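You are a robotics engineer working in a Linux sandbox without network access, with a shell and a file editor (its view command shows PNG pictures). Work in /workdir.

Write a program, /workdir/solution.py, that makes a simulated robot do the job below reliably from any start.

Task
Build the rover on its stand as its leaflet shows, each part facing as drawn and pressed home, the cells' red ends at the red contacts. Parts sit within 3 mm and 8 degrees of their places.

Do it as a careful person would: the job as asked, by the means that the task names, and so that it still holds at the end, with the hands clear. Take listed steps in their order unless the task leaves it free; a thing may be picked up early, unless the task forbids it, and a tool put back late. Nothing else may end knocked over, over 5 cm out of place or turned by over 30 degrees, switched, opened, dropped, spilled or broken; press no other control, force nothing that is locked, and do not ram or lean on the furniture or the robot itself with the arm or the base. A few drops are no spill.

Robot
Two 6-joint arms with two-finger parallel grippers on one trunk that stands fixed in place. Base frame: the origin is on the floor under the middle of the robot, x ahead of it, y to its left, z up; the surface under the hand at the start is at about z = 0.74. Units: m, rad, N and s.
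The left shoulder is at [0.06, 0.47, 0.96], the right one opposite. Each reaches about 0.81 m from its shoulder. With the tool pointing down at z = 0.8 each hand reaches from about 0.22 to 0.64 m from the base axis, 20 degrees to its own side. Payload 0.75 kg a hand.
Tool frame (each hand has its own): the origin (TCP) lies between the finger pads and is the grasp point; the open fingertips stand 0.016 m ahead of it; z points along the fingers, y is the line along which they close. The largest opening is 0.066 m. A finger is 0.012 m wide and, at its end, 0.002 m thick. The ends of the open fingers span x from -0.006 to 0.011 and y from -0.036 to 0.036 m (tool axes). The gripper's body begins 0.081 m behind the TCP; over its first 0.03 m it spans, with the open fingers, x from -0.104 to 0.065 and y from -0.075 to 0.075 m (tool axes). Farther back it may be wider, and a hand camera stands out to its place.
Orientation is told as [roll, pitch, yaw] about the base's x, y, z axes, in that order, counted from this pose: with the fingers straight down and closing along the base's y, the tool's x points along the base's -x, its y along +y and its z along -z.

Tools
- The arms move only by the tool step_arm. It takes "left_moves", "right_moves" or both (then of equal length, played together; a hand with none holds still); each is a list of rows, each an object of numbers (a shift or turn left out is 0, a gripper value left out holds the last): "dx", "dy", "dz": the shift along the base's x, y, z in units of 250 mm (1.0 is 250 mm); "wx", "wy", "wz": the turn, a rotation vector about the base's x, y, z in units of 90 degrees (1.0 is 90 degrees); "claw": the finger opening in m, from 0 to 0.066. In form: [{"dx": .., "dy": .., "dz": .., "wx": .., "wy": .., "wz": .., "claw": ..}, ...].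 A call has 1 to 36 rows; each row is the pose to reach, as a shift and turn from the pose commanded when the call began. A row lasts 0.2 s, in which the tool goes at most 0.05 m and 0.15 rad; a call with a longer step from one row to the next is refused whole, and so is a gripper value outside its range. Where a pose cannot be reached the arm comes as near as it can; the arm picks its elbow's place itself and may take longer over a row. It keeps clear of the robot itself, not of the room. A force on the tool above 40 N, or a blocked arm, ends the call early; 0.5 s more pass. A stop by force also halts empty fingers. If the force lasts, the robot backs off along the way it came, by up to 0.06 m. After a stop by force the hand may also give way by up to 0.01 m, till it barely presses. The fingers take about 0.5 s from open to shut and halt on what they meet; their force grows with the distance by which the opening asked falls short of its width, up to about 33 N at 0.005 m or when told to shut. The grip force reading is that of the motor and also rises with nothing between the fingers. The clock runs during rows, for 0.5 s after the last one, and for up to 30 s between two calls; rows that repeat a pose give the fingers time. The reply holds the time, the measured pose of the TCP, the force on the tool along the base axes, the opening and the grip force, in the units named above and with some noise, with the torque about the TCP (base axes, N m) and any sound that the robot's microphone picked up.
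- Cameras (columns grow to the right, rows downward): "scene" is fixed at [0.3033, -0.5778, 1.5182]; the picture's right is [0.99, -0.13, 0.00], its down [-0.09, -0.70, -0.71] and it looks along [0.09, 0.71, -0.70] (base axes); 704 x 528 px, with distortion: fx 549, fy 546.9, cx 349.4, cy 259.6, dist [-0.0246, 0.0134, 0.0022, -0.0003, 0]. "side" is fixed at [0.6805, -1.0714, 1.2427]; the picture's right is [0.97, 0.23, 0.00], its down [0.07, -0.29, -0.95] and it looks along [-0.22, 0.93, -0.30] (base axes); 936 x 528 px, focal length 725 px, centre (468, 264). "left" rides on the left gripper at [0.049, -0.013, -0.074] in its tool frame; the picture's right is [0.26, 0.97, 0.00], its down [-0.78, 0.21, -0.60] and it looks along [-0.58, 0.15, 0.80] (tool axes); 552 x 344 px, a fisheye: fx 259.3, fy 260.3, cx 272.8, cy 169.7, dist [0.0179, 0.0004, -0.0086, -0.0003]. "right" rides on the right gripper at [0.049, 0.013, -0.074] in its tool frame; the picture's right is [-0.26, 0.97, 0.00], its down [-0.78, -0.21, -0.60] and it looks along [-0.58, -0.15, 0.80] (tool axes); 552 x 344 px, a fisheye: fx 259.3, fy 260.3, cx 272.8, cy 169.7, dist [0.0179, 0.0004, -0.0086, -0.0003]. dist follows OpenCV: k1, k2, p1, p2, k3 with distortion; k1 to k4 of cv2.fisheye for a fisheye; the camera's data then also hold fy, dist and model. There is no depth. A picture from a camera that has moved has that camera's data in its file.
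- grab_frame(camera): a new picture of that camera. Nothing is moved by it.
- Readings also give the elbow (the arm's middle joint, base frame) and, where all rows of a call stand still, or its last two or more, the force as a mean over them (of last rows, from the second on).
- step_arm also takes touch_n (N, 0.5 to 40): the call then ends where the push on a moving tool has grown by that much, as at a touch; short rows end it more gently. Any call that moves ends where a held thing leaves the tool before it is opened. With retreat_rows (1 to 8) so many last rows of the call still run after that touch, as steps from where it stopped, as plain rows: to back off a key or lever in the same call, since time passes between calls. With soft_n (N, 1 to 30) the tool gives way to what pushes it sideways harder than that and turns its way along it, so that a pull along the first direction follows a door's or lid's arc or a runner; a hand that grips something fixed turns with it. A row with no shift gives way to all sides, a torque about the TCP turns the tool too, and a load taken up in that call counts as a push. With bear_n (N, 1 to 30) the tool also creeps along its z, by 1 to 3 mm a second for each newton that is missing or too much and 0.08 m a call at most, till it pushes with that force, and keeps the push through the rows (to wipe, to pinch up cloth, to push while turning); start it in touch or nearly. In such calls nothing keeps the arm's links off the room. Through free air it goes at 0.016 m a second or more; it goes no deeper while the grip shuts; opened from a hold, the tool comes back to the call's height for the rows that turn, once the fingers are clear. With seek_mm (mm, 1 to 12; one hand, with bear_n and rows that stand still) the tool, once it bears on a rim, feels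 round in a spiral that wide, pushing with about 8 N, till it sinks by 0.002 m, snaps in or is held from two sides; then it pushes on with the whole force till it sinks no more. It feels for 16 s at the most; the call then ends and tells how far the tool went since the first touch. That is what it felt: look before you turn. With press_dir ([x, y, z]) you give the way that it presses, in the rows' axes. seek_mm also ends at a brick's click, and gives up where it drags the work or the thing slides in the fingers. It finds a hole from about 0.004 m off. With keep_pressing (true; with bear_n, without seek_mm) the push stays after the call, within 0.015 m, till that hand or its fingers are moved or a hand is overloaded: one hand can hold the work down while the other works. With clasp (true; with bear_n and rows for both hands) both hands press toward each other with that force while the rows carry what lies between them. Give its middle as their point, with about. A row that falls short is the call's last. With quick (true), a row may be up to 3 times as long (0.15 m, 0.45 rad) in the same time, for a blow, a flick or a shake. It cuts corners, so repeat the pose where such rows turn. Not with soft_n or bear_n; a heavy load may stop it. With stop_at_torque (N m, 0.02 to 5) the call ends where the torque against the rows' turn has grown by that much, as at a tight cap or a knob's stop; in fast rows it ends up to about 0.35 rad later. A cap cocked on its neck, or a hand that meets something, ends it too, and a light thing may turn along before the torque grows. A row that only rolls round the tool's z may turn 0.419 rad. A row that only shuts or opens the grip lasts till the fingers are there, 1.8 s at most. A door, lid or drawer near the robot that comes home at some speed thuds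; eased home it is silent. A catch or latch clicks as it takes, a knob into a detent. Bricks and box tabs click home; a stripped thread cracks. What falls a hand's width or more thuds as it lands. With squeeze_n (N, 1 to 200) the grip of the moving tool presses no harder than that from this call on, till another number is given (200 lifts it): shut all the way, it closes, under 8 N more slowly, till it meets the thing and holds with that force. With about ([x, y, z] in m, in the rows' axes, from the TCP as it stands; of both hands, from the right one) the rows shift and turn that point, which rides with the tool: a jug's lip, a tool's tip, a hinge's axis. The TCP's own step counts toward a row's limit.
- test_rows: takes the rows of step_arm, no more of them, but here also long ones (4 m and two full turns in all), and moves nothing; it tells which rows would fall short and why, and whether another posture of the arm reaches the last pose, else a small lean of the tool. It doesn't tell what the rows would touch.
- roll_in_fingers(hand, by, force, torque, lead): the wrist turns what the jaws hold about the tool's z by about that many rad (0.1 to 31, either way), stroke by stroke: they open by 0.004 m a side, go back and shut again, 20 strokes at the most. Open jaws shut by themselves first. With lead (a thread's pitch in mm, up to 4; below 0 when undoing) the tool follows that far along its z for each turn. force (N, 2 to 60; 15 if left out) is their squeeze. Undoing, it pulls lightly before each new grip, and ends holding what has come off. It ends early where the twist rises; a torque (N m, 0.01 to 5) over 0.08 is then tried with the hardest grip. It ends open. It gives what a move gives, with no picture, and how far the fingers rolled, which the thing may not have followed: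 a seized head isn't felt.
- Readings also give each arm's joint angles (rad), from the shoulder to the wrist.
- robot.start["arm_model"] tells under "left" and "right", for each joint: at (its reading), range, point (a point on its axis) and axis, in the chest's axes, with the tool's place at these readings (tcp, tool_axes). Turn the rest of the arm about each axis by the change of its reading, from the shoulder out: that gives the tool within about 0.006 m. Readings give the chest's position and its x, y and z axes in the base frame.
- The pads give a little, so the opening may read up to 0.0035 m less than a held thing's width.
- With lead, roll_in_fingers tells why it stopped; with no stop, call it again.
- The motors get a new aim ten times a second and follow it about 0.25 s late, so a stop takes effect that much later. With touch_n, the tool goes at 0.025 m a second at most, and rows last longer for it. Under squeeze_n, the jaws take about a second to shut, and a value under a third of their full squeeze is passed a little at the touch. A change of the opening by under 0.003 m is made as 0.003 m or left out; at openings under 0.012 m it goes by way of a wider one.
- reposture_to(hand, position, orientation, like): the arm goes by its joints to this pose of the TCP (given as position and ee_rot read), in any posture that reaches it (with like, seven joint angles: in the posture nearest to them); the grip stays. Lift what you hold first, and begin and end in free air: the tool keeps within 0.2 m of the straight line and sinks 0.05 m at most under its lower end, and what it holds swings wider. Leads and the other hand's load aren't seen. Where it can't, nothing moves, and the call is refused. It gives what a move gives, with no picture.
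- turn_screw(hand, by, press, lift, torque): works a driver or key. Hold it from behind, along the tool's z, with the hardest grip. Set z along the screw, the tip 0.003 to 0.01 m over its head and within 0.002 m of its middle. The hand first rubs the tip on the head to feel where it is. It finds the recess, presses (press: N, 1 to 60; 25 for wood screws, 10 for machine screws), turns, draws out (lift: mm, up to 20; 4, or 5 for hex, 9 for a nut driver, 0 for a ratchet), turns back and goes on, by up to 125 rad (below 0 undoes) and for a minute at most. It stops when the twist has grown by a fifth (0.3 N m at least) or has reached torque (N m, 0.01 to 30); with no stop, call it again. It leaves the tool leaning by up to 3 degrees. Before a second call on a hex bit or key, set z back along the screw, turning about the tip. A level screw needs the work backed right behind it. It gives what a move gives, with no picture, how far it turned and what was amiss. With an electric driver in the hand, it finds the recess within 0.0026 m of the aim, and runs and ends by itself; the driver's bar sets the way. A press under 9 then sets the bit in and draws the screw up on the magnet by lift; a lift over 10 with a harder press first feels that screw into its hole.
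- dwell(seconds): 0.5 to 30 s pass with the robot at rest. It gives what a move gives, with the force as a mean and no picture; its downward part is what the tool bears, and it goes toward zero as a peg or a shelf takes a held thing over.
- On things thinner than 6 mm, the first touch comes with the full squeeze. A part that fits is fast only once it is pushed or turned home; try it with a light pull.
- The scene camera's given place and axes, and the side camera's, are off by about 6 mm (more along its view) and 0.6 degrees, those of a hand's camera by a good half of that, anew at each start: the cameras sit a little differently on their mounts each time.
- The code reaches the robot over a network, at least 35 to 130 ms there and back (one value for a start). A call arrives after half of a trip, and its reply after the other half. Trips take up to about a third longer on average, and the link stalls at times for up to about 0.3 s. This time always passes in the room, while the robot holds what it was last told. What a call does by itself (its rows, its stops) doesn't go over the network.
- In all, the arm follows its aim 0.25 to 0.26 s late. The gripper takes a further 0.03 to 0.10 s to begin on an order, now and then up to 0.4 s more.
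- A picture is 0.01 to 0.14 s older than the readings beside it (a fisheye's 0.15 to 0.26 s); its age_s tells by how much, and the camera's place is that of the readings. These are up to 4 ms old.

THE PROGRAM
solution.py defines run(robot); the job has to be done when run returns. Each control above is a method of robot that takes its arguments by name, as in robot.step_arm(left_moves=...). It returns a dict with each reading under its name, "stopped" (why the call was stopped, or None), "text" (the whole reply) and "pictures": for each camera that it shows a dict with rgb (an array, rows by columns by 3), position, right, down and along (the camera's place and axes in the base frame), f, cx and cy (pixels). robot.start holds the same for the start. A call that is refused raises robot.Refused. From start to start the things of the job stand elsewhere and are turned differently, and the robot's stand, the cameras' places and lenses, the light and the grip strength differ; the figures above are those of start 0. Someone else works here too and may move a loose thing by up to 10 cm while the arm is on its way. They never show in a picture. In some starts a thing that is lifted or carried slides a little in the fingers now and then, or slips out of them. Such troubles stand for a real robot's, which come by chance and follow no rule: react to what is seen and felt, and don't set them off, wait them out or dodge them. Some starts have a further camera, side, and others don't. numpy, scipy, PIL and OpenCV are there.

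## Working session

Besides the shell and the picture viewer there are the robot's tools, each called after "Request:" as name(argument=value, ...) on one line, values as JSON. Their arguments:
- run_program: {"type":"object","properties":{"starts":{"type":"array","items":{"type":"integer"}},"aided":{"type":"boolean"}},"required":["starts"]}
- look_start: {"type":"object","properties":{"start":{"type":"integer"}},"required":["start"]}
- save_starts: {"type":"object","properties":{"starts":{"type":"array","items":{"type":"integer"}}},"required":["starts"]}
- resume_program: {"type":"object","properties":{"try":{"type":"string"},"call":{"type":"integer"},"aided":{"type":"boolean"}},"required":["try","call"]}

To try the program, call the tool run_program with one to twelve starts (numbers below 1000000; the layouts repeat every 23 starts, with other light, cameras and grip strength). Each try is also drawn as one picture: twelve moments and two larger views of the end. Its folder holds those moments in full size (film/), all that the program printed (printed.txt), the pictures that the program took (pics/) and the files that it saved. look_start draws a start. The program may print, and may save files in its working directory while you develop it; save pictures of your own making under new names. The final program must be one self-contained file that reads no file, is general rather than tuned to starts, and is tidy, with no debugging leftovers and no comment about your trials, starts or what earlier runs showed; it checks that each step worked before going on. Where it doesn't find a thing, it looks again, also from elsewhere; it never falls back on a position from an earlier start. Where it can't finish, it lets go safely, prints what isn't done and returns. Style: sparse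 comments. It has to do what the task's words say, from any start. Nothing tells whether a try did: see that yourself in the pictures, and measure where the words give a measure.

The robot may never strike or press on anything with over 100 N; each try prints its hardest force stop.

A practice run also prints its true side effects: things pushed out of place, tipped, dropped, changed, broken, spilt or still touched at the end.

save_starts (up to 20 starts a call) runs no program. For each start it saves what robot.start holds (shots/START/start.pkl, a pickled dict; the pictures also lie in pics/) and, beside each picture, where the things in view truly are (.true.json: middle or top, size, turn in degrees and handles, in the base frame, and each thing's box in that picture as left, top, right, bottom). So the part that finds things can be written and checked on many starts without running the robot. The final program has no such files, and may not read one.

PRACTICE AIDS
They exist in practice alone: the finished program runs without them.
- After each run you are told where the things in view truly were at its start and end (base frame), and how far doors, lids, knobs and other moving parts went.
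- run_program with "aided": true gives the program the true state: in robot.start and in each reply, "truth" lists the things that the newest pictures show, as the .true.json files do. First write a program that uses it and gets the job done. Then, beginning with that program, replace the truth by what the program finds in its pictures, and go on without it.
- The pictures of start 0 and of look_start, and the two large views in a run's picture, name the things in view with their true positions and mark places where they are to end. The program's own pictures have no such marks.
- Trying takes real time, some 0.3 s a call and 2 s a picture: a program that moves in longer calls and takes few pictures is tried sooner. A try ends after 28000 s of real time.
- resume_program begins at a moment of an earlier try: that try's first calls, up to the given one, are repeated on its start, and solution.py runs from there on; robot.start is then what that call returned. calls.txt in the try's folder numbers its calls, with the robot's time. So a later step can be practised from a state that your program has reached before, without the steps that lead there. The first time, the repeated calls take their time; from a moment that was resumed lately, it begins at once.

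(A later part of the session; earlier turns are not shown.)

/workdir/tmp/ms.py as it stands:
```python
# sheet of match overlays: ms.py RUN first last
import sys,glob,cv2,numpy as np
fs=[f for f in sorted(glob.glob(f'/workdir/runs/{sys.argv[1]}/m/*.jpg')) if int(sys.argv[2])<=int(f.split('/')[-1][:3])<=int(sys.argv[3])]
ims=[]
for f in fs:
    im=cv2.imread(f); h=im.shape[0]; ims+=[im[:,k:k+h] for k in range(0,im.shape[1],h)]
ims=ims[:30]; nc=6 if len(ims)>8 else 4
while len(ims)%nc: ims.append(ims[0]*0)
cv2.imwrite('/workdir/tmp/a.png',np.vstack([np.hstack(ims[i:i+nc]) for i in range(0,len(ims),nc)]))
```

View /workdir/runs/036_start197/film.png

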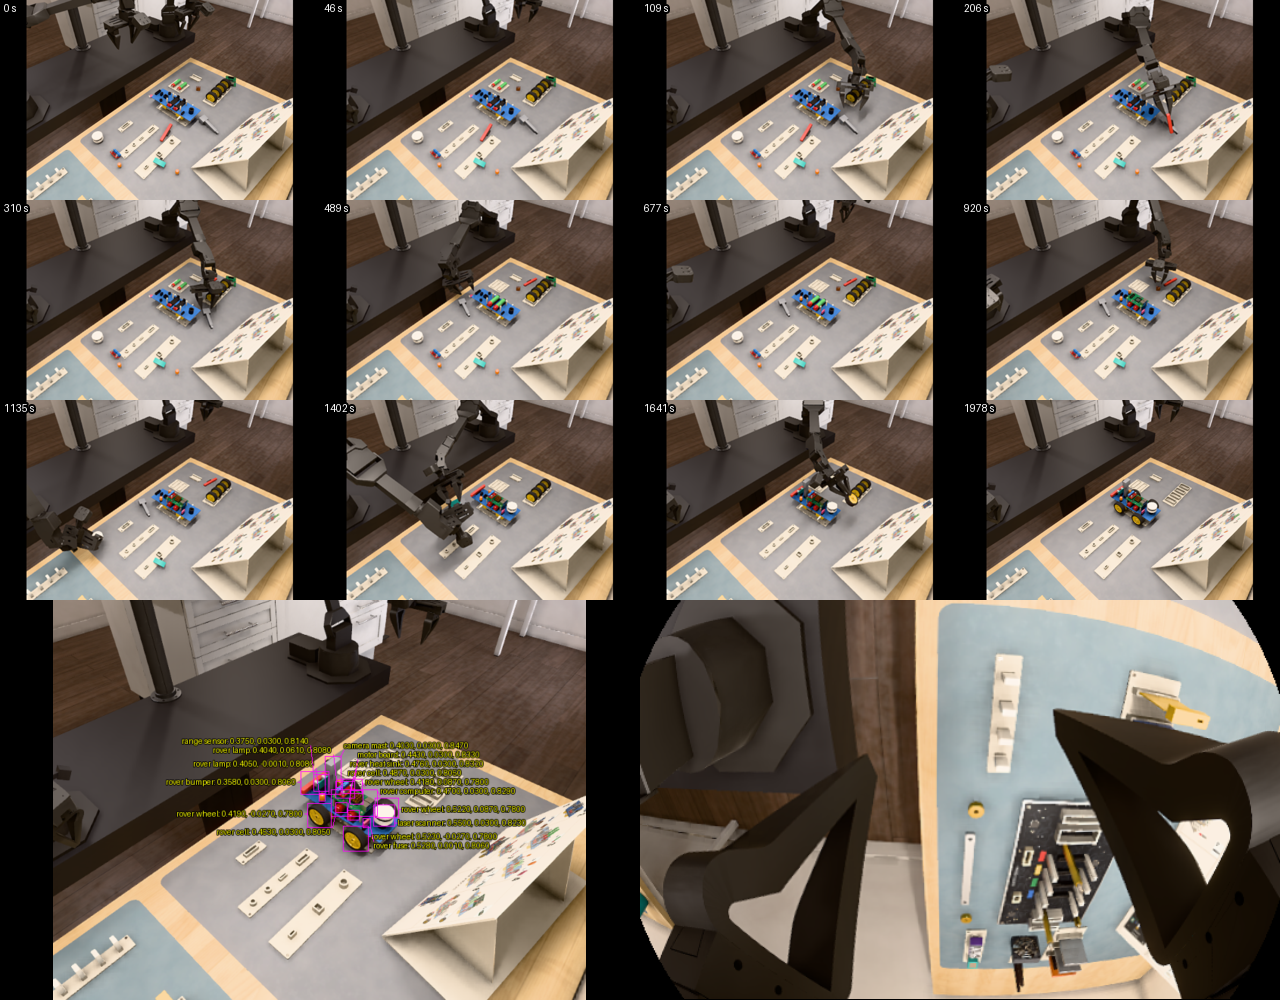

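```bash
cd /workdir; awk '{c=substr($2,2)+0} c>=640 && c<=715' runs/036_start189/dbg.txt | cut -c1-150; echo; awk '{c=substr($2,2)+0} c>=220 && c<=236' runs/036_start189/dbg.txt | cut -c1-150; echo;  awk '{c=substr($2,2)+0} c>=715 && c<=760' runs/036_start184/dbg.txt | cut -c1-150; OMP_NUM_THREADS=1 python tmp/ms.py 036_start189 148 165
```

```text
1025 c642 p146 after range sensor True 2 0.89 [ 0.6  0.  -0.1] 0.8 w [3.2 6.6] rss 463
1041 c648 p148 examine mast [0.8 0.7 0.6] [np.float64(0.599022327989818)] (np.float64(1.5376185868053858), np.float64(0.06002025036877114))
1041 c648 p148   facing 2.0
1041 c648 p148 lies mast 375.2 82.2 0
1041 c648 p148 pick mast right cost 7.3 (0, 0) 34.0 [-1.   0.   0.3] [ 0.  0. 93.] sunk 0.2 
1060 c659 p149 closed mast [-0.3 -0.2] gap 32.9 of 34.0 32.9
1060 c660 p149   ~ stopped in row 6 (right hand): the held thing left the tool; the commanded pose is now the measured one stopped in row 6 (right han
1061 c661 p150 grip mast 0.10 gap 0.0 [ 1.1 -0.6  0.  -0.1 -1.1  0.7] 
1061 c661 p150 !! the mast has slipped out
1070 c667 p153 identify mast [-104.  -356.7    5. ] [1.2 0.8] 3
1076 c671 p155 examine mast [0.9 0.7 0.6] [np.float64(0.688285087607667)] (np.float64(0.7144610329573003), np.float64(0.0))
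1076 c671 p155   facing 1.9
1076 c671 p155 lies mast 375.4 81.2 0
1076 c671 p155 pick mast right cost 7.3 (0, 0) 34.0 [-1.   0.   0.3] [ 0.  0. 93.] sunk -0.3 
1100 c682 p156 closed mast [-0.2 -0.2] gap 32.9 of 34.0 32.8
1100 c683 p156   ~ stopped in row 6 (right hand): the held thing left the tool; the commanded pose is now the measured one stopped in row 6 (right han
1102 c684 p157 grip mast -0.03 gap 0.0 [ 0.1 -1.3  2.5  0.5 -1.4 -2.2] 
1102 c684 p157 !! the mast has slipped out
1114 c690 p160 identify mast [-108.  -356.5    5. ] [1.1 0.9] 3
1114 c690 p160 identify mast [-148.  -348.5    5. ] [1.1 0.9] 3
1114 c690 p160 identify mast [ -68.  -360.5    5. ] [1.  0.8] 3
1114 c690 p160 identify mast [-132.  -388.5    5. ] [1.1 1. ] 3
1122 c694 p162 examine mast [1.1 0.9 0.9] [np.float64(0.9296716744055219)] (np.float64(0.8513349961140176), np.float64(0.05948787246383986))
1122 c694 p162   facing 1.9
1122 c694 p162 lies mast 376.3 81.9 0
1122 c694 p162 pick mast right cost 8.4 (0, 0) 14.0 [-1.   0.   0.3] [ 0.   0.  30.5] sunk 0.8 
1145 c705 p163 closed mast [-0.6  1. ] gap 12.9 of 14.0 33.1
1147 c707 p164 grip mast 0.59 gap 12.9 [-0.1 -0.5 -1.9 -2.  -2.3  0. ] 
1147 c707 p164 next mast right [('finish', inf), ('hand_over', 9.3)]
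1151 c709 p165 grip mast 0.98 gap 12.9 [ 0.1  0.1 -0.4 -0.2 -0.4 -0.1] 

 385 c225 p59   feel [0.4 0.9 1. ] push 5.3 [-3.4 -5.4  6.9]
 387 c226 p59   press [-0.   0.1 -1. ] push 13.8 [-3.4 -4.  15.4] 0
 388 c227 p59   press [ 0.  -0.2 -1.1] push 16.6 [-0.1 -1.4 18.2] 0
 390 c228 p59   press [-0.  -0.8 -1.7] push 25.2 [-0.9 -1.9 26.8] 0
 390 c229 p59   ~ None heard: snap
 391 c229 p59   press [-0.  -1.3 -2. ] push 25.8 [-0.9 -0.3 27.4] 1
 393 c231 p59   ~ None heard: pop
 402 c234 p59   eyes 206.6767986829052 82.54982690188625
 402 c236 p61 watch lamp 0.46 gap 12.4 [ 0.2 -0.1 -0.4  0.2  0.3  0.2] 
 402 c236 p61 unsnapped lamp [ 0.1  0.6  2.3  1.2  0.6 -0.2]

1143 c722 p163   feel [-0.9 -0.2 -0. ] push 1.5 [ 6.  -6.5 -3.7]
1144 c723 p163   press [0.1 0.1 0.4] push 10.5 [  1.9 -15.5  -3.7] 0
1146 c724 p163   press [ 0.2 -0.1  0.6] push 12.9 [  1.4 -17.9  -2.5] 0
1147 c725 p163   press [0.  0.2 0.7] push 19.7 [  6.4 -24.7   0. ] 0
1148 c726 p163   press [-0.3  0.4  0.7] push 23.3 [  9.3 -28.3  -0.9] 0
1152 c727 p163   press [-0.4  0.4  0.8] push 24.4 [ 10.8 -29.4   0.6] 0
1154 c728 p163   press [-0.3  0.6  0.8] push 29.3 [ 13.6 -34.3   2.1] 0
1154 c729 p163   ~ None heard: snap
1157 c729 p163   press [-0.2  0.9  1.2] push 27.4 [ 12.9 -32.4   3.2] 1
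1159 c731 p163   ~ None heard: pop
1162 c735 p166 after wheel False 2 0.87 [-0.7 -3.  -1.9] 5.5 w [6.3 5.4] rss 466
1175 c740 p168 examine wheel [1.4 1.3 1.2] [] (np.float64(5.077582478464937), np.float64(0.11608634618534276))
1175 c740 p168 lies wheel 3.5 6.0 0
1185 c743 p169 touch right [ 59.  -69.1  47.7] [ 0.2  0.9 -0.3] gap 0.0
1196 c753 p169   press [-0.3  1.7 -0. ] push 11.5 [ -2.7 -15.    2.8] 0
1196 c754 p169   ~ None heard: snap
1198 c754 p169   press [-0.7  3.3  1. ] push 13.3 [ -0.1 -16.8   0.2] 1
1201 c756 p169   lift right 0 8.0 [ 3.6  3.2 -3.3]
1202 c758 p170 pressed home wheel True 3.4
```

View /workdir/tmp/a.png

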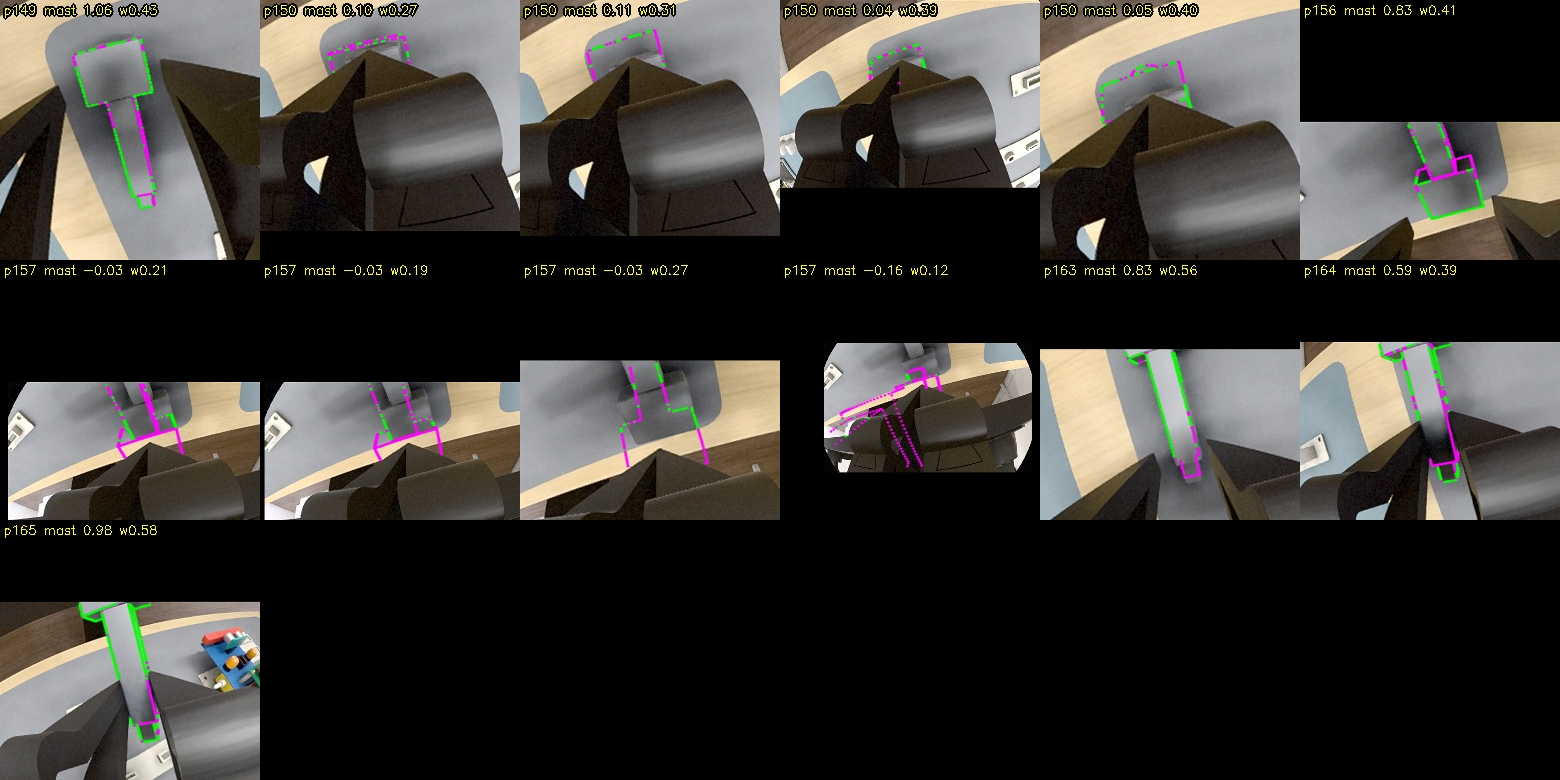

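```bash
cd /workdir; grep -n "def mast" -A10 src/c_models.py; grep -h -A3 "pick mast.* 34.0 " runs/0[23][4-9]_*/dbg.txt | grep -v "^--" | grep -v jolt | cut -c1-120 | tail -60
```

```text
124:def mast():
125-    return [box("grey", (0, 0), (6.0, 4.5), (0, 12.0)),
126-            box("grey", (0, 0), (7.8, 6.9), (12.0, 74.5)),
127-            box("grey", (0, 0), (8.9, 16.9), (74.5, 101.8)),
128-            rod("black", (0, 87.8), [(7.5, -18.0), (7.5, -8.9)], axis="x")]
129-
130-
131-def range_sensor():
132-    return [box("black", (0, 0), (1.2, 5.0), (0, 11.0)),
133-            box("teal", (0, 0), (1.2, 22.5), (11.0, 32.0))] + [
134-        rod("silver", (y, 21.8), [(8.0, -13.6), (8.0, -1.2)], axis="x") for y in (-13.0, 13.0)]
2053 c1152 p275 pick mast left cost 7.3 (0, 0) 34.0 [-1.   0.   0.3] [ 0.  0. 93.] sunk 0.0 
2072 c1163 p276 closed mast [-0.1  2.8] gap 33.0 of 34.0 33.0
2074 c1165 p277 grip mast 0.43 gap 33.0 [-0.6 -1.  -3.3 -1.9  3.5 -0.4] 
2074 c1165 p277 next mast left [('finish', inf), ('hand_over', 8.4)]
1420 c811 p181 pick mast right cost 7.3 (0, 0) 34.0 [-1.   0.   0.3] [ 0.  0. 93.] sunk 0.1 
1437 c820 p182 closed mast [-0.5 -0.3] gap 33.0 of 34.0 32.8
1439 c822 p183 grip mast 0.75 gap 33.0 [-0.  -0.9  2.9 -1.8  2.7  0.2] 
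1439 c822 p183 next mast right [('finish', inf), ('hand_over', 8.5), ('set_down', 10.4)]
1506 c911 p209 pick mast left cost 9.0 (0, 0) 34.0 [-1.  0.  0.] [ 6.  0. 93.] sunk 0.7 
1523 c924 p210 closed mast [-0.6  0.6] gap 32.8 of 34.0 32.9
1525 c926 p211 grip mast 0.63 gap 32.8 [-0.   0.2  4.7 -1.3 -4.   0. ] 
1525 c926 p211 next mast left [('finish', inf), ('hand_over', 9.2)]
1116 c685 p159 pick mast right cost 7.3 (0, 0) 34.0 [-1.   0.   0.3] [ 0.  0. 93.] sunk 0.3 
1135 c695 p160 closed mast [1.  0.5] gap 32.9 of 34.0 32.2
1136 c697 p161 grip mast 0.65 gap 32.9 [-0.5  1.1 -0.2  0.7  1.   0.6] 
1136 c697 p161 next mast right [('finish', inf), ('hand_over', 8.6)]
1282 c752 p167 pick mast right cost 7.3 (0, 0) 34.0 [-1.   0.   0.3] [ 0.  0. 93.] sunk 0.1 
1302 c763 p168 closed mast [-0.1 -0.1] gap 33.0 of 34.0 30.8
1304 c765 p169 grip mast 0.73 gap 33.0 [-0.  -0.7  0.1 -0.4  0.3  0.4] 
1304 c765 p169 next mast right [('finish', inf), ('hand_over', 8.7)]
 977 c623 p145 pick mast right cost 7.5 (0, 0) 34.0 [-1.   0.   0.3] [ 6.  0. 93.] sunk -0.7 
 999 c634 p146 closed mast [ 0.2 -0.1] gap 32.9 of 34.0 32.6
1001 c636 p147 grip mast 0.82 gap 32.9 [-0.7  1.2  0.   1.3  0.4  0.6] 
1001 c636 p147 next mast right [('finish', inf), ('hand_over', 8.8), ('set_down', 9.8)]
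 787 c469 p124 pick mast left cost 6.9 (0, 0) 34.0 [-0.7  0.  -0.7] [ 0.  0. 98.] sunk -1.0 
 801 c479 p125 closed mast [-0.5 -0.2] gap 32.9 of 34.0 31.9
 803 c481 p126 grip mast 0.56 gap 32.9 [-0.3 -0.2 -0.1  0.4  0.1  0.1] 
 803 c481 p126 next mast left [('stroke', 5.4), ('set_down', 11.4)]
1262 c759 p180 pick mast left cost 7.3 (0, 0) 34.0 [-1.   0.   0.3] [ 0.  0. 93.] sunk 0.5 
1287 c773 p181 closed mast [0.5 0.9] gap 32.8 of 34.0 32.2
1289 c775 p182 grip mast 0.79 gap 32.8 [ 0.2 -0.6 -2.4 -0.7  2.6 -0.4] 
1289 c775 p182 next mast left [('finish', inf), ('hand_over', 8.3)]
1041 c648 p148 pick mast right cost 7.3 (0, 0) 34.0 [-1.   0.   0.3] [ 0.  0. 93.] sunk 0.2 
1060 c659 p149 closed mast [-0.3 -0.2] gap 32.9 of 34.0 32.9
1060 c660 p149   ~ stopped in row 6 (right hand): the held thing left the tool; the commanded pose is now the measured o
1061 c661 p150 grip mast 0.10 gap 0.0 [ 1.1 -0.6  0.  -0.1 -1.1  0.7] 
1076 c671 p155 pick mast right cost 7.3 (0, 0) 34.0 [-1.   0.   0.3] [ 0.  0. 93.] sunk -0.3 
1100 c682 p156 closed mast [-0.2 -0.2] gap 32.9 of 34.0 32.8
1100 c683 p156   ~ stopped in row 6 (right hand): the held thing left the tool; the commanded pose is now the measured o
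1102 c684 p157 grip mast -0.03 gap 0.0 [ 0.1 -1.3  2.5  0.5 -1.4 -2.2] 
1213 c735 p161 pick mast right cost 7.3 (0, 0) 34.0 [-1.   0.   0.3] [ 0.  0. 93.] sunk -1.4 
1234 c745 p162 closed mast [0.7 0.3] gap 32.9 of 34.0 30.9
1236 c747 p163 grip mast 0.87 gap 32.9 [ 0.1 -0.7 -1.9 -0.2  1.4 -0.3] 
1236 c747 p163 next mast right [('finish', inf), ('hand_over', 8.6)]
1103 c676 p150 pick mast right cost 7.7 (0, 0) 34.0 [-1.   0.  -0.3] [ 0.  0. 93.] sunk 0.9 
1131 c694 p151 closed mast [ 2.5 -0.1] gap 33.4 of 34.0 27.6
1133 c696 p152 grip mast 0.58 gap 33.4 [-3.5  2.9  7.4 -3.  -5.5  1.4] 
1133 c696 p152 next mast right [('finish', inf), ('hand_over', 9.0)]
 304 c127 p36 pick mast left cost 0.3 (0, 0) 34.0 [-0.9  0.  -0.5] [ 0.  0. 93.] sunk -1.7 
 323 c141 p37 closed mast [-0.9  0.9] gap 33.0 of 34.0 33.2
 325 c143 p38 grip mast 0.55 gap 33.0 [-1.3  0.8 -0.6 -0.6  0.5 -0.1] 
 325 c143 p38 aside mast left [0.] [-109.4  -83.9    9. ]
1479 c848 p194 pick mast right cost 7.6 (0, 0) 34.0 [-1.   0.  -0.3] [ 0.  0. 93.] sunk 0.1 
1501 c860 p195 closed mast [ 0.2 -0.2] gap 33.0 of 34.0 33.3
1503 c862 p196 grip mast 0.85 gap 33.0 [-0.1 -1.2  0.5  0.4  0.7  0.7] 
1503 c862 p196 next mast right [('finish', inf), ('hand_over', 8.9)]
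1228 c733 p168 pick mast right cost 4.6 (0, 0) 34.0 [-0.5  0.  -0.9] [ 0.  0. 83.] sunk -0.3 
1249 c745 p169 closed mast [0.6 0.1] gap 32.9 of 34.0 28.7
1251 c747 p170 grip mast 0.54 gap 32.9 [-1.2  0.7 -0.8 -0.7 -0.2 -0. ] 
1251 c747 p170 next mast right [('finish', 4.4)]
```

```bash
cd /workdir; python final.py; head -30 solution.py; grep -n "#" solution.py | cut -c1-170; grep -n "open(\|print(\|import \|truth\|pickle" solution.py; grep -n -i "start [0-9]\|trial\|earlier run\|debug" solution.py
```

```text
2891 lines 150541 bytes; longest 130
unused 2883 run
unused local ending slack
unused local ending arm
undefined set()
"""Builds the rover on its stand.

Each part is found by fitting its shape to pictures, grasped (regrasped where need be), lined up over its
socket under both hands' cameras and pressed in until it is heard to snap home.
"""

import contextlib
import copy
import functools
import itertools

import cv2
import numpy as np
from scipy.spatial import ConvexHull
from scipy.spatial.transform import Rotation

# Lengths are in millimetres; a pose is a 4 x 4 matrix.
EX, EY, EZ = np.eye(3)
DEG = np.pi / 180
RANDOM = np.random.default_rng(0)


# ---------------------------------------------------------------- poses

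def length(v):
    return np.sqrt(np.einsum("...i,...i->...", v, v))


def unit(v):
    v = np.asarray(v, float)
17:# Lengths are in millimetres; a pose is a 4 x 4 matrix.
23:# ---------------------------------------------------------------- poses
91:# ---------------------------------------------------------------- solids
268:# ---------------------------------------------------------------- colours
270:# Against the mat: log brightness and its spread; two hue coordinates, their spread outward and sideways.
287:# ---------------------------------------------------------------- kinematics
364:# ---------------------------------------------------------------- shapes
365:# The world's origin is on the mat under the middle of the chassis. A part's origin is the
366:# middle of the end that goes in first, and its axes are the world's once it is in place.
544:# ---------------------------------------------------------------- pictures
801:# ---------------------------------------------------------------- pose search
922:# ---------------------------------------------------------------- arms
924:# Per joint: rad per N m of weight and of push, and the lag that friction causes without a load.
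1146:    # ------------------------------------------------------------ free moves
1195:        # A lag that friction can't explain means that the command isn't where it was thought to be.
1209:    # ------------------------------------------------------------ fine moves
1254:        # The base joint counts as blocked beyond a certain lag, so a hard push leans to where it needs less of that joint.
1271:# ---------------------------------------------------------------- the bench
1351:    # ------------------------------------------------------------ moving
1428:    # ------------------------------------------------------------ seeing
1528:    # ------------------------------------------------------------ getting ready
1582:            # The leaflet's long edges fit wherever it stands along them, so that is tried out anew each time.
1589:# ---------------------------------------------------------------- parts
1724:# A pinch is a closing axis, the middle and half sizes of the block between the fingers, and a cost.
1772:# A push beyond the end of the stand tips the chassis, unless a fingertip holds it down on one of the rests.
1799:# ---------------------------------------------------------------- finding parts
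1871:            # Without a colour to go by, a part can't be told from the things of the next station.
2023:# ---------------------------------------------------------------- planning
2077:    # Both fingers share the push: one alone, lying at a slant, digs in.
2130:        # Jaws that close the same way must not reach in between each other.
2192:            # A grasp with no known way onward still gets the part out to where it can be laid down.
2280:            # A camera that looks straight down the part can't tell how it leans.
2342:            # A stick may lean a little, which stretches the reach.
2348:# ---------------------------------------------------------------- handling parts
2567:                    # What can't be taken time after time may only look like the part.
2572:    # ------------------------------------------------------------ parts that lie too far away
2641:# ---------------------------------------------------------------- building
2643:# Steps of push and of the rubbing force across it, in newtons.
2859:        # A part that lies far away has to come near while another is still loose and can rake it in.
7:import contextlib
8:import copy
9:import functools
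10:import itertools
12:import cv2
13:import numpy as np
14:from scipy.spatial import ConvexHull
15:from scipy.spatial.transform import Rotation
2890:        print(f"Not finished: {trouble}. Not in place:", ", ".join(part.name for part in builder.parts if not part.seat))
```

```bash
cd /workdir; grep -l Traceback runs/0[23]*/printed.txt; grep -h -E "^[A-Za-z.]*(Error|Exception|TimeUp)" runs/0[23]*/printed.txt | sort | uniq -c; cp solution.py tmp/final_037.py
```

```text
(no output)
```

Request:
run_program(starts=[210,215,218,221,222,223,224,225])

```text
start 210: the program ran to its end; ended at 1868 s after 1137 calls; force stops 0; side effects: none; picture: runs/037_start210/film.png
truly, at the start (base frame, m): rover wheel middle [0.555, 0.289, 0.771], turned 0.0 degrees; rover wheel middle [0.555, 0.243, 0.771], turned 0.0 degrees; rover wheel middle [0.555, 0.197, 0.771], turned 0.0 degrees; rover wheel middle [0.555, 0.151, 0.771], turned 0.0 degrees; rover cell middle [0.347, 0.14, 0.753], turned -90.0 degrees; rover cell middle [0.387, 0.14, 0.753], turned -90.0 degrees; rover computer middle [0.464, 0.239, 0.753], turned -153.0 degrees; rover heat sink middle [0.637, 0.126, 0.748], turned -76.0 degrees; motor board middle [0.327, -0.115, 0.752], turned -34.0 degrees; rover fuse middle [0.523, -0.241, 0.743], turned -102.0 degrees; rover lamp middle [0.297, -0.386, 0.752], turned 41.0 degrees; rover lamp middle [0.508, -0.368, 0.752], turned -54.0 degrees; laser scanner middle [0.455, 0.104, 0.758], turned 47.0 degrees; camera mast middle [0.653, -0.021, 0.749], turned -64.0 degrees; range sensor middle [0.629, -0.098, 0.747], turned 137.0 degrees; rover bumper middle [0.543, -0.159, 0.754], turned -65.0 degrees
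truly, at the end (base frame, m): rover wheel middle [0.418, 0.037, 0.78], turned 0.0 degrees; rover wheel middle [0.522, 0.037, 0.78], turned 0.0 degrees; rover wheel middle [0.418, -0.077, 0.78], turned 180.0 degrees; rover wheel middle [0.522, -0.077, 0.78], turned 0.0 degrees; rover cell middle [0.453, -0.02, 0.805], turned -91.0 degrees; rover cell middle [0.487, -0.02, 0.805], turned -91.0 degrees; rover computer middle [0.47, -0.02, 0.829], turned -90.0 degrees; rover heat sink middle [0.476, -0.02, 0.832], turned -180.0 degrees; motor board middle [0.443, -0.02, 0.833], turned -90.0 degrees; rover fuse middle [0.527, -0.05, 0.806], turned -89.0 degrees; rover lamp middle [0.404, 0.011, 0.808], turned -94.0 degrees; rover lamp middle [0.404, -0.051, 0.808], turned -64.0 degrees; laser scanner middle [0.55, -0.02, 0.823], turned 150.0 degrees; camera mast middle [0.402, -0.02, 0.847], turned -90.0 degrees; range sensor middle [0.375, -0.02, 0.814], turned -90.0 degrees; rover bumper middle [0.358, -0.02, 0.806], turned -91.0 degrees

start 215: the program ran to its end; ended at 1793 s after 1054 calls; force stops 0; side effects: none; picture: runs/037_start215/film.png
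truly, at the start (base frame, m): rover wheel middle [0.505, 0.339, 0.771], turned 0.0 degrees; rover wheel middle [0.505, 0.293, 0.771], turned 0.0 degrees; rover wheel middle [0.505, 0.247, 0.771], turned 0.0 degrees; rover wheel middle [0.505, 0.201, 0.771], turned 0.0 degrees; rover cell middle [0.297, 0.19, 0.753], turned -90.0 degrees; rover cell middle [0.337, 0.19, 0.753], turned -90.0 degrees; rover computer middle [0.563, 0.087, 0.748], turned -93.0 degrees; rover heat sink middle [0.408, 0.384, 0.748], turned 85.0 degrees; motor board middle [0.554, -0.125, 0.752], turned -76.0 degrees; rover fuse middle [0.608, -0.197, 0.743], turned 170.0 degrees; rover lamp middle [0.458, -0.061, 0.752], turned 18.0 degrees; rover lamp middle [0.425, -0.078, 0.752], turned 105.0 degrees; laser scanner middle [0.359, -0.113, 0.758], turned 152.0 degrees; camera mast middle [0.343, -0.047, 0.749], turned -51.0 degrees; range sensor middle [0.663, -0.195, 0.747], turned 31.0 degrees; rover bumper middle [0.542, -0.067, 0.75], turned -11.0 degrees
truly, at the end (base frame, m): rover wheel middle [0.368, 0.087, 0.78], turned 0.0 degrees; rover wheel middle [0.472, 0.087, 0.78], turned -180.0 degrees; rover wheel middle [0.369, -0.027, 0.78], turned 0.0 degrees; rover wheel middle [0.473, -0.027, 0.78], turned 0.0 degrees; rover cell middle [0.403, 0.03, 0.805], turned -90.0 degrees; rover cell middle [0.437, 0.03, 0.806], turned -91.0 degrees; rover computer middle [0.42, 0.03, 0.829], turned -90.0 degrees; rover heat sink middle [0.426, 0.03, 0.832], turned -180.0 degrees; motor board middle [0.393, 0.03, 0.833], turned -90.0 degrees; rover fuse middle [0.478, 0.001, 0.806], turned -91.0 degrees; rover lamp middle [0.354, 0.061, 0.808], turned 63.0 degrees; rover lamp middle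 [0.355, -0.001, 0.808], turned -45.0 degrees; laser scanner middle [0.5, 0.03, 0.823], turned 166.0 degrees; camera mast middle [0.353, 0.03, 0.847], turned -91.0 degrees; range sensor middle [0.325, 0.03, 0.814], turned -90.0 degrees; rover bumper middle [0.308, 0.029, 0.806], turned 91.0 degrees

start 218: the program ran to its end; ended at 403 s after 217 calls; force stops 10, the hardest at 54 N; side effects: none; picture: runs/037_start218/film.png
truly, at the start (base frame, m): rover wheel middle [0.555, 0.289, 0.771], turned 0.0 degrees; rover wheel middle [0.555, 0.243, 0.771], turned 0.0 degrees; rover wheel middle [0.555, 0.197, 0.771], turned 0.0 degrees; rover wheel middle [0.555, 0.151, 0.771], turned 0.0 degrees; rover cell middle [0.347, 0.14, 0.753], turned -90.0 degrees; rover cell middle [0.387, 0.14, 0.753], turned -90.0 degrees; rover computer middle [0.464, 0.189, 0.748], turned 113.0 degrees; rover heat sink middle [0.513, 0.088, 0.748], turned -96.0 degrees; motor board middle [0.45, 0.075, 0.752], turned 76.0 degrees; rover fuse middle [0.592, -0.358, 0.746], turned 80.0 degrees; rover lamp middle [0.628, -0.203, 0.752], turned 160.0 degrees; rover lamp middle [0.405, -0.13, 0.752], turned -153.0 degrees; laser scanner middle [0.354, -0.125, 0.758], turned -71.0 degrees; camera mast middle [0.438, -0.443, 0.749], turned -146.0 degrees; range sensor middle [0.386, -0.192, 0.747], turned -165.0 degrees; rover bumper middle [0.321, -0.326, 0.75], turned 18.0 degrees
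truly, at the end (base frame, m): rover wheel middle [0.555, 0.289, 0.771], turned 0.0 degrees; rover wheel middle [0.555, 0.243, 0.771], turned 0.0 degrees; rover wheel middle [0.555, 0.197, 0.771], turned 0.0 degrees; rover wheel middle [0.555, 0.151, 0.771], turned 0.0 degrees; rover cell middle [0.452, -0.02, 0.805], turned -91.0 degrees; rover cell middle [0.486, -0.02, 0.805], turned -91.0 degrees; rover computer middle [0.464, 0.189, 0.748], turned 113.0 degrees; rover heat sink middle [0.513, 0.088, 0.748], turned -96.0 degrees; motor board middle [0.45, 0.075, 0.752], turned 76.0 degrees; rover fuse middle [0.478, 0.186, 0.747], turned 43.0 degrees; rover lamp middle [0.628, -0.203, 0.752], turned 160.0 degrees; laser scanner middle [0.354, -0.125, 0.758], turned -71.0 degrees; camera mast middle [0.438, -0.443, 0.749], turned -146.0 degrees; range sensor middle [0.386, -0.192, 0.747], turned -165.0 degrees; rover bumper middle [0.321, -0.326, 0.75], turned 18.0 degrees; rover chassis middle [0.463, -0.02, 0.798], turned -90.0 degrees
Not finished: the arm was stopped on its way. Not in place: fuse, lamp, lamp, computer, heat sink, motor board, scanner, bumper, range sensor, mast, wheel, wheel, wheel, wheel

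start 221: the program ran to its end; ended at 1664 s after 993 calls; force stops 0; side effects: none; picture: runs/037_start221/film.png
truly, at the start (base frame, m): rover wheel middle [0.555, 0.289, 0.771], turned 0.0 degrees; rover wheel middle [0.555, 0.243, 0.771], turned 0.0 degrees; rover wheel middle [0.555, 0.197, 0.771], turned 0.0 degrees; rover wheel middle [0.555, 0.151, 0.771], turned 0.0 degrees; rover cell middle [0.347, 0.14, 0.753], turned -90.0 degrees; rover cell middle [0.387, 0.14, 0.753], turned -90.0 degrees; rover computer middle [0.338, 0.261, 0.755], turned 63.0 degrees; rover heat sink middle [0.312, -0.036, 0.748], turned -52.0 degrees; motor board middle [0.406, -0.096, 0.752], turned -95.0 degrees; rover fuse middle [0.653, -0.138, 0.743], turned 78.0 degrees; rover lamp middle [0.629, -0.063, 0.752], turned 11.0 degrees; rover lamp middle [0.28, -0.156, 0.752], turned -115.0 degrees; laser scanner middle [0.341, -0.325, 0.758], turned 122.0 degrees; camera mast middle [0.436, -0.365, 0.751], turned -73.0 degrees; range sensor middle [0.493, -0.14, 0.747], turned 76.0 degrees; rover bumper middle [0.495, -0.239, 0.753], turned 34.0 degrees
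truly, at the end (base frame, m): rover wheel middle [0.418, 0.037, 0.78], turned 0.0 degrees; rover wheel middle [0.522, 0.037, 0.78], turned 0.0 degrees; rover wheel middle [0.419, -0.077, 0.78], turned -180.0 degrees; rover wheel middle [0.523, -0.077, 0.78], turned -180.0 degrees; rover cell middle [0.453, -0.02, 0.805], turned -89.0 degrees; rover cell middle [0.487, -0.02, 0.805], turned -90.0 degrees; rover computer middle [0.47, -0.02, 0.829], turned -90.0 degrees; rover heat sink middle [0.476, -0.02, 0.832], turned 0.0 degrees; motor board middle [0.443, -0.02, 0.833], turned -90.0 degrees; rover fuse middle [0.528, -0.049, 0.806], turned -89.0 degrees; rover lamp middle [0.404, 0.011, 0.808], turned -49.0 degrees; rover lamp middle [0.405, -0.051, 0.808], turned 74.0 degrees; laser scanner middle [0.55, -0.02, 0.823], turned 6.0 degrees; camera mast middle [0.403, -0.02, 0.847], turned -90.0 degrees; range sensor middle [0.375, -0.02, 0.814], turned -90.0 degrees; rover bumper middle [0.358, -0.021, 0.806], turned 90.0 degrees

start 222: the program ran to its end; ended at 1518 s after 945 calls; force stops 0; side effects: none; picture: runs/037_start222/film.png
truly, at the start (base frame, m): rover wheel middle [0.555, 0.389, 0.771], turned 0.0 degrees; rover wheel middle [0.555, 0.343, 0.771], turned 0.0 degrees; rover wheel middle [0.555, 0.297, 0.771], turned 0.0 degrees; rover wheel middle [0.555, 0.251, 0.771], turned 0.0 degrees; rover cell middle [0.347, 0.24, 0.753], turned -90.0 degrees; rover cell middle [0.386, 0.241, 0.753], turned -89.0 degrees; rover computer middle [0.376, 0.389, 0.756], turned 62.0 degrees; rover heat sink middle [0.627, 0.374, 0.748], turned -41.0 degrees; motor board middle [0.447, 0.216, 0.752], turned -31.0 degrees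; rover fuse middle [0.397, -0.247, 0.743], turned -97.0 degrees; rover lamp middle [0.624, -0.088, 0.752], turned 114.0 degrees; rover lamp middle [0.666, -0.274, 0.752], turned -86.0 degrees; laser scanner middle [0.566, 0.181, 0.758], turned -156.0 degrees; camera mast middle [0.622, -0.182, 0.749], turned 7.0 degrees; range sensor middle [0.631, 0.143, 0.747], turned -108.0 degrees; rover bumper middle [0.342, -0.031, 0.75], turned -78.0 degrees
truly, at the end (base frame, m): rover wheel middle [0.418, 0.137, 0.78], turned 0.0 degrees; rover wheel middle [0.522, 0.137, 0.78], turned 0.0 degrees; rover wheel middle [0.418, 0.023, 0.78], turned 0.0 degrees; rover wheel middle [0.522, 0.023, 0.78], turned 0.0 degrees; rover cell middle [0.453, 0.08, 0.806], turned -91.0 degrees; rover cell middle [0.487, 0.08, 0.805], turned -90.0 degrees; rover computer middle [0.47, 0.08, 0.829], turned -90.0 degrees; rover heat sink middle [0.476, 0.08, 0.832], turned 1.0 degrees; motor board middle [0.443, 0.08, 0.833], turned -90.0 degrees; rover fuse middle [0.527, 0.051, 0.806], turned -90.0 degrees; rover lamp middle [0.404, 0.049, 0.808], turned -172.0 degrees; rover lamp middle [0.404, 0.111, 0.808], turned -8.0 degrees; laser scanner middle [0.55, 0.08, 0.823], turned 170.0 degrees; camera mast middle [0.403, 0.08, 0.847], turned -90.0 degrees; range sensor middle [0.375, 0.08, 0.814], turned -89.0 degrees; rover bumper middle [0.358, 0.08, 0.806], turned -90.0 degrees

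start 223: the program ran to its end; ended at 1581 s after 942 calls; force stops 0; side effects: none; picture: runs/037_start223/film.png
truly, at the start (base frame, m): rover wheel middle [0.555, 0.289, 0.771], turned 0.0 degrees; rover wheel middle [0.555, 0.243, 0.771], turned 0.0 degrees; rover wheel middle [0.555, 0.197, 0.771], turned 0.0 degrees; rover wheel middle [0.555, 0.151, 0.771], turned 0.0 degrees; rover cell middle [0.347, 0.14, 0.753], turned -90.0 degrees; rover cell middle [0.387, 0.14, 0.753], turned -90.0 degrees; rover computer middle [0.453, 0.278, 0.754], turned 97.0 degrees; rover heat sink middle [0.468, -0.093, 0.748], turned -118.0 degrees; motor board middle [0.298, -0.332, 0.752], turned -161.0 degrees; rover fuse middle [0.646, -0.411, 0.743], turned 5.0 degrees; rover lamp middle [0.624, -0.254, 0.752], turned 45.0 degrees; rover lamp middle [0.536, -0.235, 0.752], turned -169.0 degrees; laser scanner middle [0.691, -0.318, 0.758], turned 24.0 degrees; camera mast middle [0.384, -0.341, 0.749], turned 170.0 degrees; range sensor middle [0.629, -0.158, 0.747], turned -103.0 degrees; rover bumper middle [0.298, -0.016, 0.75], turned -93.0 degrees
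truly, at the end (base frame, m): rover wheel middle [0.417, 0.037, 0.78], turned 0.0 degrees; rover wheel middle [0.521, 0.037, 0.78], turned 0.0 degrees; rover wheel middle [0.418, -0.077, 0.78], turned -180.0 degrees; rover wheel middle [0.522, -0.077, 0.78], turned -180.0 degrees; rover cell middle [0.453, -0.02, 0.805], turned -90.0 degrees; rover cell middle [0.487, -0.02, 0.806], turned -91.0 degrees; rover computer middle [0.47, -0.02, 0.829], turned -90.0 degrees; rover heat sink middle [0.476, -0.02, 0.832], turned -180.0 degrees; motor board middle [0.443, -0.02, 0.833], turned -90.0 degrees; rover fuse middle [0.527, -0.049, 0.807], turned -89.0 degrees; rover lamp middle [0.403, 0.011, 0.808], turned 97.0 degrees; rover lamp middle [0.404, -0.051, 0.808], turned -115.0 degrees; laser scanner middle [0.55, -0.02, 0.823], turned 70.0 degrees; camera mast middle [0.402, -0.02, 0.847], turned -90.0 degrees; range sensor middle [0.375, -0.021, 0.814], turned -90.0 degrees; rover bumper middle [0.358, -0.021, 0.806], turned -89.0 degrees

start 224: the program ran to its end; ended at 1583 s after 951 calls; force stops 0; side effects: none; picture: runs/037_start224/film.png
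truly, at the start (base frame, m): rover wheel middle [0.555, 0.339, 0.771], turned 0.0 degrees; rover wheel middle [0.555, 0.293, 0.771], turned 0.0 degrees; rover wheel middle [0.555, 0.247, 0.771], turned 0.0 degrees; rover wheel middle [0.555, 0.201, 0.771], turned 0.0 degrees; rover cell middle [0.347, 0.19, 0.753], turned -90.0 degrees; rover cell middle [0.387, 0.19, 0.753], turned -90.0 degrees; rover computer middle [0.458, 0.395, 0.748], turned 39.0 degrees; rover heat sink middle [0.388, 0.105, 0.748], turned 128.0 degrees; motor board middle [0.741, -0.23, 0.752], turned 127.0 degrees; rover fuse middle [0.594, 0.123, 0.743], turned 38.0 degrees; rover lamp middle [0.519, -0.236, 0.752], turned 123.0 degrees; rover lamp middle [0.394, -0.076, 0.752], turned 45.0 degrees; laser scanner middle [0.544, -0.139, 0.762], turned -22.0 degrees; camera mast middle [0.37, -0.185, 0.756], turned 109.0 degrees; range sensor middle [0.661, -0.27, 0.747], turned -50.0 degrees; rover bumper middle [0.291, -0.026, 0.75], turned 118.0 degrees
truly, at the end (base frame, m): rover wheel middle [0.418, 0.087, 0.78], turned 0.0 degrees; rover wheel middle [0.522, 0.087, 0.78], turned 0.0 degrees; rover wheel middle [0.418, -0.027, 0.78], turned 180.0 degrees; rover wheel middle [0.522, -0.027, 0.78], turned 180.0 degrees; rover cell middle [0.453, 0.03, 0.805], turned -90.0 degrees; rover cell middle [0.487, 0.03, 0.805], turned -90.0 degrees; rover computer middle [0.47, 0.03, 0.829], turned -90.0 degrees; rover heat sink middle [0.476, 0.03, 0.832], turned 90.0 degrees; motor board middle [0.443, 0.03, 0.833], turned -90.0 degrees; rover fuse middle [0.527, 0.001, 0.806], turned -91.0 degrees; rover lamp middle [0.404, 0.061, 0.808], turned -107.0 degrees; rover lamp middle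 [0.404, -0.001, 0.808], turned -136.0 degrees; laser scanner middle [0.55, 0.03, 0.823], turned -63.0 degrees; camera mast middle [0.403, 0.03, 0.847], turned -90.0 degrees; range sensor middle [0.375, 0.029, 0.814], turned -89.0 degrees; rover bumper middle [0.358, 0.03, 0.806], turned -89.0 degrees

start 225: the program ran to its end; ended at 1671 s after 956 calls; force stops 0; side effects: none; picture: runs/037_start225/film.png
truly, at the start (base frame, m): rover wheel middle [0.555, 0.339, 0.771], turned 0.0 degrees; rover wheel middle [0.555, 0.293, 0.771], turned 0.0 degrees; rover wheel middle [0.555, 0.247, 0.771], turned 0.0 degrees; rover wheel middle [0.555, 0.201, 0.771], turned 0.0 degrees; rover cell middle [0.347, 0.19, 0.753], turned -90.0 degrees; rover cell middle [0.387, 0.19, 0.753], turned -90.0 degrees; rover computer middle [0.693, 0.384, 0.748], turned 131.0 degrees; rover heat sink middle [0.504, 0.383, 0.748], turned -12.0 degrees; motor board middle [0.603, 0.08, 0.752], turned -93.0 degrees; rover fuse middle [0.509, -0.275, 0.743], turned -157.0 degrees; rover lamp middle [0.329, -0.101, 0.752], turned 165.0 degrees; rover lamp middle [0.428, -0.177, 0.752], turned 30.0 degrees; laser scanner middle [0.499, -0.068, 0.758], turned 60.0 degrees; camera mast middle [0.617, -0.074, 0.751], turned -88.0 degrees; range sensor middle [0.434, -0.353, 0.747], turned 38.0 degrees; rover bumper middle [0.328, 0.099, 0.75], turned -13.0 degrees
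truly, at the end (base frame, m): rover wheel middle [0.418, 0.087, 0.78], turned 0.0 degrees; rover wheel middle [0.522, 0.087, 0.78], turned 0.0 degrees; rover wheel middle [0.418, -0.027, 0.78], turned -180.0 degrees; rover wheel middle [0.522, -0.027, 0.78], turned 0.0 degrees; rover cell middle [0.453, 0.03, 0.805], turned -90.0 degrees; rover cell middle [0.487, 0.03, 0.805], turned -90.0 degrees; rover computer middle [0.47, 0.03, 0.829], turned -90.0 degrees; rover heat sink middle [0.476, 0.03, 0.832], turned 0.0 degrees; motor board middle [0.443, 0.03, 0.833], turned -89.0 degrees; rover fuse middle [0.527, 0.001, 0.806], turned -89.0 degrees; rover lamp middle [0.404, -0.001, 0.808], turned -28.0 degrees; rover lamp middle [0.404, 0.061, 0.808], turned -169.0 degrees; laser scanner middle [0.55, 0.03, 0.823], turned 9.0 degrees; camera mast middle [0.403, 0.03, 0.847], turned -90.0 degrees; range sensor middle [0.375, 0.03, 0.814], turned -90.0 degrees; rover bumper middle [0.358, 0.03, 0.806], turned -89.0 degrees
```

```bash
cd /workdir; ls runs/037_start218 runs/037_start218/film; ls runs/037_start218/pics | tail -30; cat runs/037_start218/printed.txt; sed -n 150,220p runs/037_start218/calls.txt | cut -c1-260
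```

```text
runs/037_start218:
calls.txt
film
film.png
pics
printed.txt
solution.py

runs/037_start218/film:
00_0s.png
01_13s.png
02_43s.png
03_63s.png
04_79s.png
05_125s.png
06_152s.png
07_192s.png
08_229s.png
09_274s.png
10_348s.png
11_403s.png
193_left.json
193_left.png
205_left.json
205_left.png
209_left.json
209_left.png
212_right.json
212_right.png
226_right.json
226_right.png
228_right.json
228_right.png
230_right.json
230_right.png
232_right.json
232_right.png
234_right.json
234_right.png
236_right.json
236_right.png
239_right.json
239_right.png
241_right.json
241_right.png
243_right.json
243_right.png
245_right.json
245_right.png
247_right.json
247_right.png
Not finished: the arm was stopped on its way. Not in place: fuse, lamp, lamp, computer, heat sink, motor board, scanner, bumper, range sensor, mast, wheel, wheel, wheel, wheel
150 302.2 s step_arm
151 303.3 s step_arm
152 304.3 s step_arm
153 305.4 s step_arm
154 306.5 s step_arm
155 308.6 s step_arm
156 310.6 s step_arm
157 312.3 s step_arm
158 312.5 s grab_frame
159 315.9 s step_arm
160 316.1 s grab_frame
161 322.2 s step_arm
162 326.3 s step_arm
163 326.4 s grab_frame
164 328.1 s step_arm
165 329.2 s step_arm
166 330.3 s step_arm
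167 331.3 s step_arm
168 332.4 s step_arm
169 333.4 s step_arm
170 334.6 s step_arm
171 335.6 s step_arm
172 337.5 s step_arm
173 339.4 s step_arm
174 339.5 s grab_frame
175 345.1 s step_arm
176 347.8 s step_arm
177 347.9 s grab_frame
178 353.1 s step_arm
179 354.4 s step_arm
180 354.5 s grab_frame
181 356.4 s step_arm
182 357.5 s step_arm
183 358.5 s step_arm
184 359.6 s step_arm
185 360.6 s step_arm
186 361.7 s step_arm
187 362.7 s step_arm
188 368.8 s step_arm
189 370.3 s step_arm
190 372.1 s step_arm
191 373.6 s step_arm
192 375.1 s step_arm
193 375.2 s grab_frame
194 377.3 s step_arm
195 377.4 s grab_frame
196 379.5 s step_arm
197 379.6 s grab_frame
198 381.7 s step_arm
199 381.8 s grab_frame
200 383.9 s step_arm
201 384.0 s grab_frame
202 386.2 s step_arm
203 386.3 s grab_frame
204 388.4 s step_arm
205 388.6 s grab_frame
206 390.4 s step_arm
207 390.5 s grab_frame
208 392.3 s step_arm
209 392.4 s grab_frame
210 394.3 s step_arm
211 394.5 s grab_frame
212 396.3 s step_arm
213 396.5 s grab_frame
214 398.3 s step_arm
215 399.7 s step_arm
216 401.1 s step_arm
217 402.9 s step_arm
```

View /workdir/runs/037_start218/film.png

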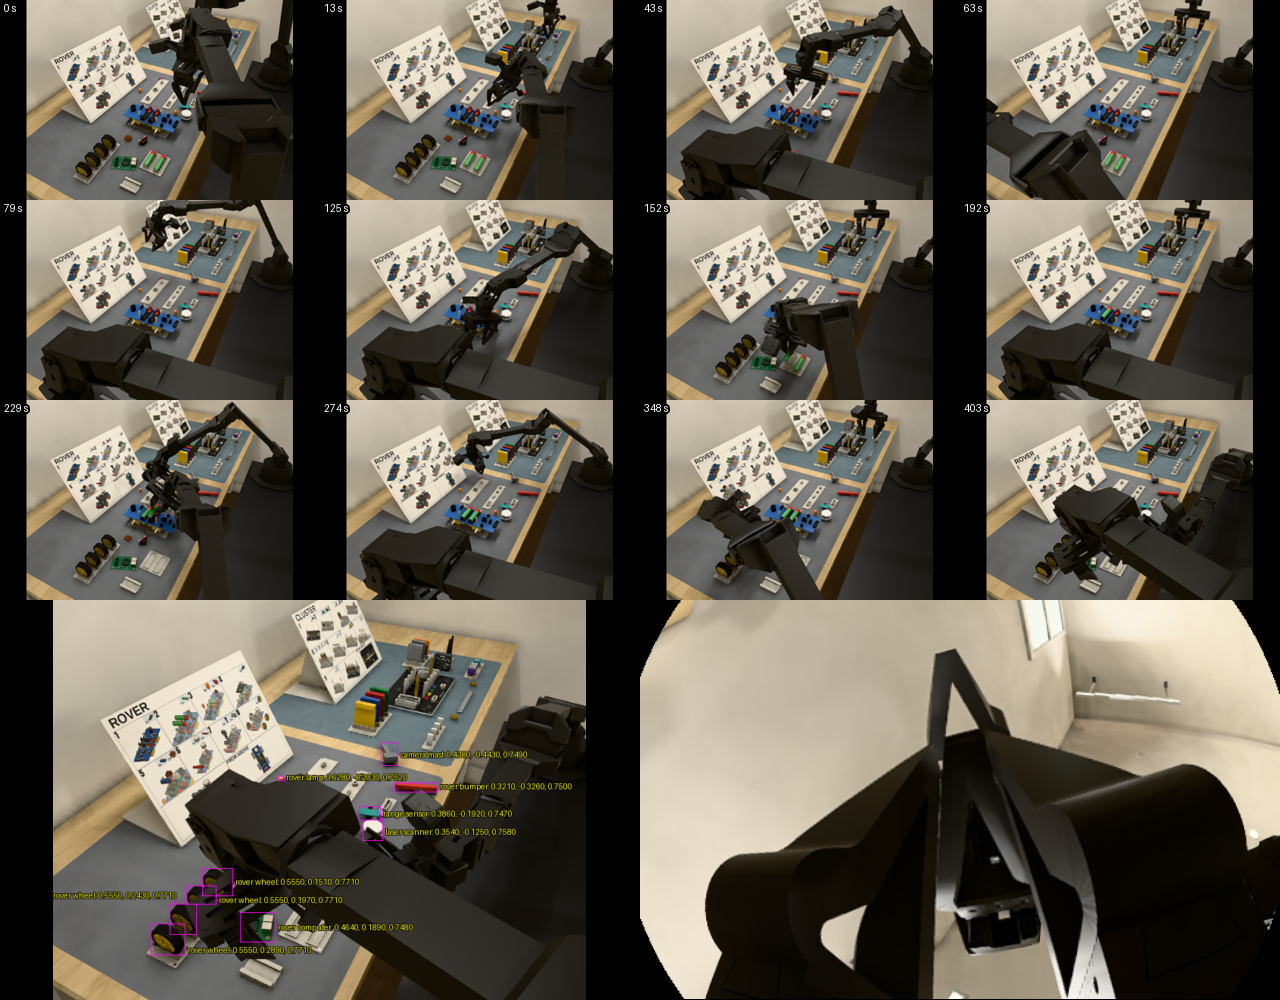

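```bash
cd /workdir/runs/037_start218/pics; ls *.png | tail -22 | tr '\n' ' '; cat 226_right.json; python - <<'E'
import cv2,glob,numpy as np
fs=sorted(glob.glob('*.png'))[-18:-6]
ims=[]
for f in fs:
    im=cv2.imread(f); im=(255*(im/255.)**.6).astype(np.uint8); im=cv2.resize(im,(552,344)); cv2.putText(im,f,(3,14),0,.5,(0,255,255),1); ims.append(im)
cv2.imwrite('/workdir/tmp/a.png',np.vstack([np.hstack(ims[i:i+3]) for i in range(0,12,3)]))
E
```

```text
160_right.png 162_right.png 166_right.png 174_right.png 178_right.png 187_right.png 190_right.png 193_left.png 205_left.png 209_left.png 212_right.png 226_right.png 228_right.png 230_right.png 232_right.png 234_right.png 236_right.png 239_right.png 241_right.png 243_right.png 245_right.png 247_right.png {"position": [0.3523, 0.1411, 0.8496], "right": [-0.5232, 0.8481, 0.0842], "down": [-0.3248, -0.2897, 0.9003], "along": [0.788, 0.4437, 0.427], "f": 259.3, "cx": 272.8, "cy": 169.7, "fy": 260.3, "dist": [0.0179, 0.0004, -0.0086, -0.0003], "model": "fisheye", "age_s": 0.226}
```

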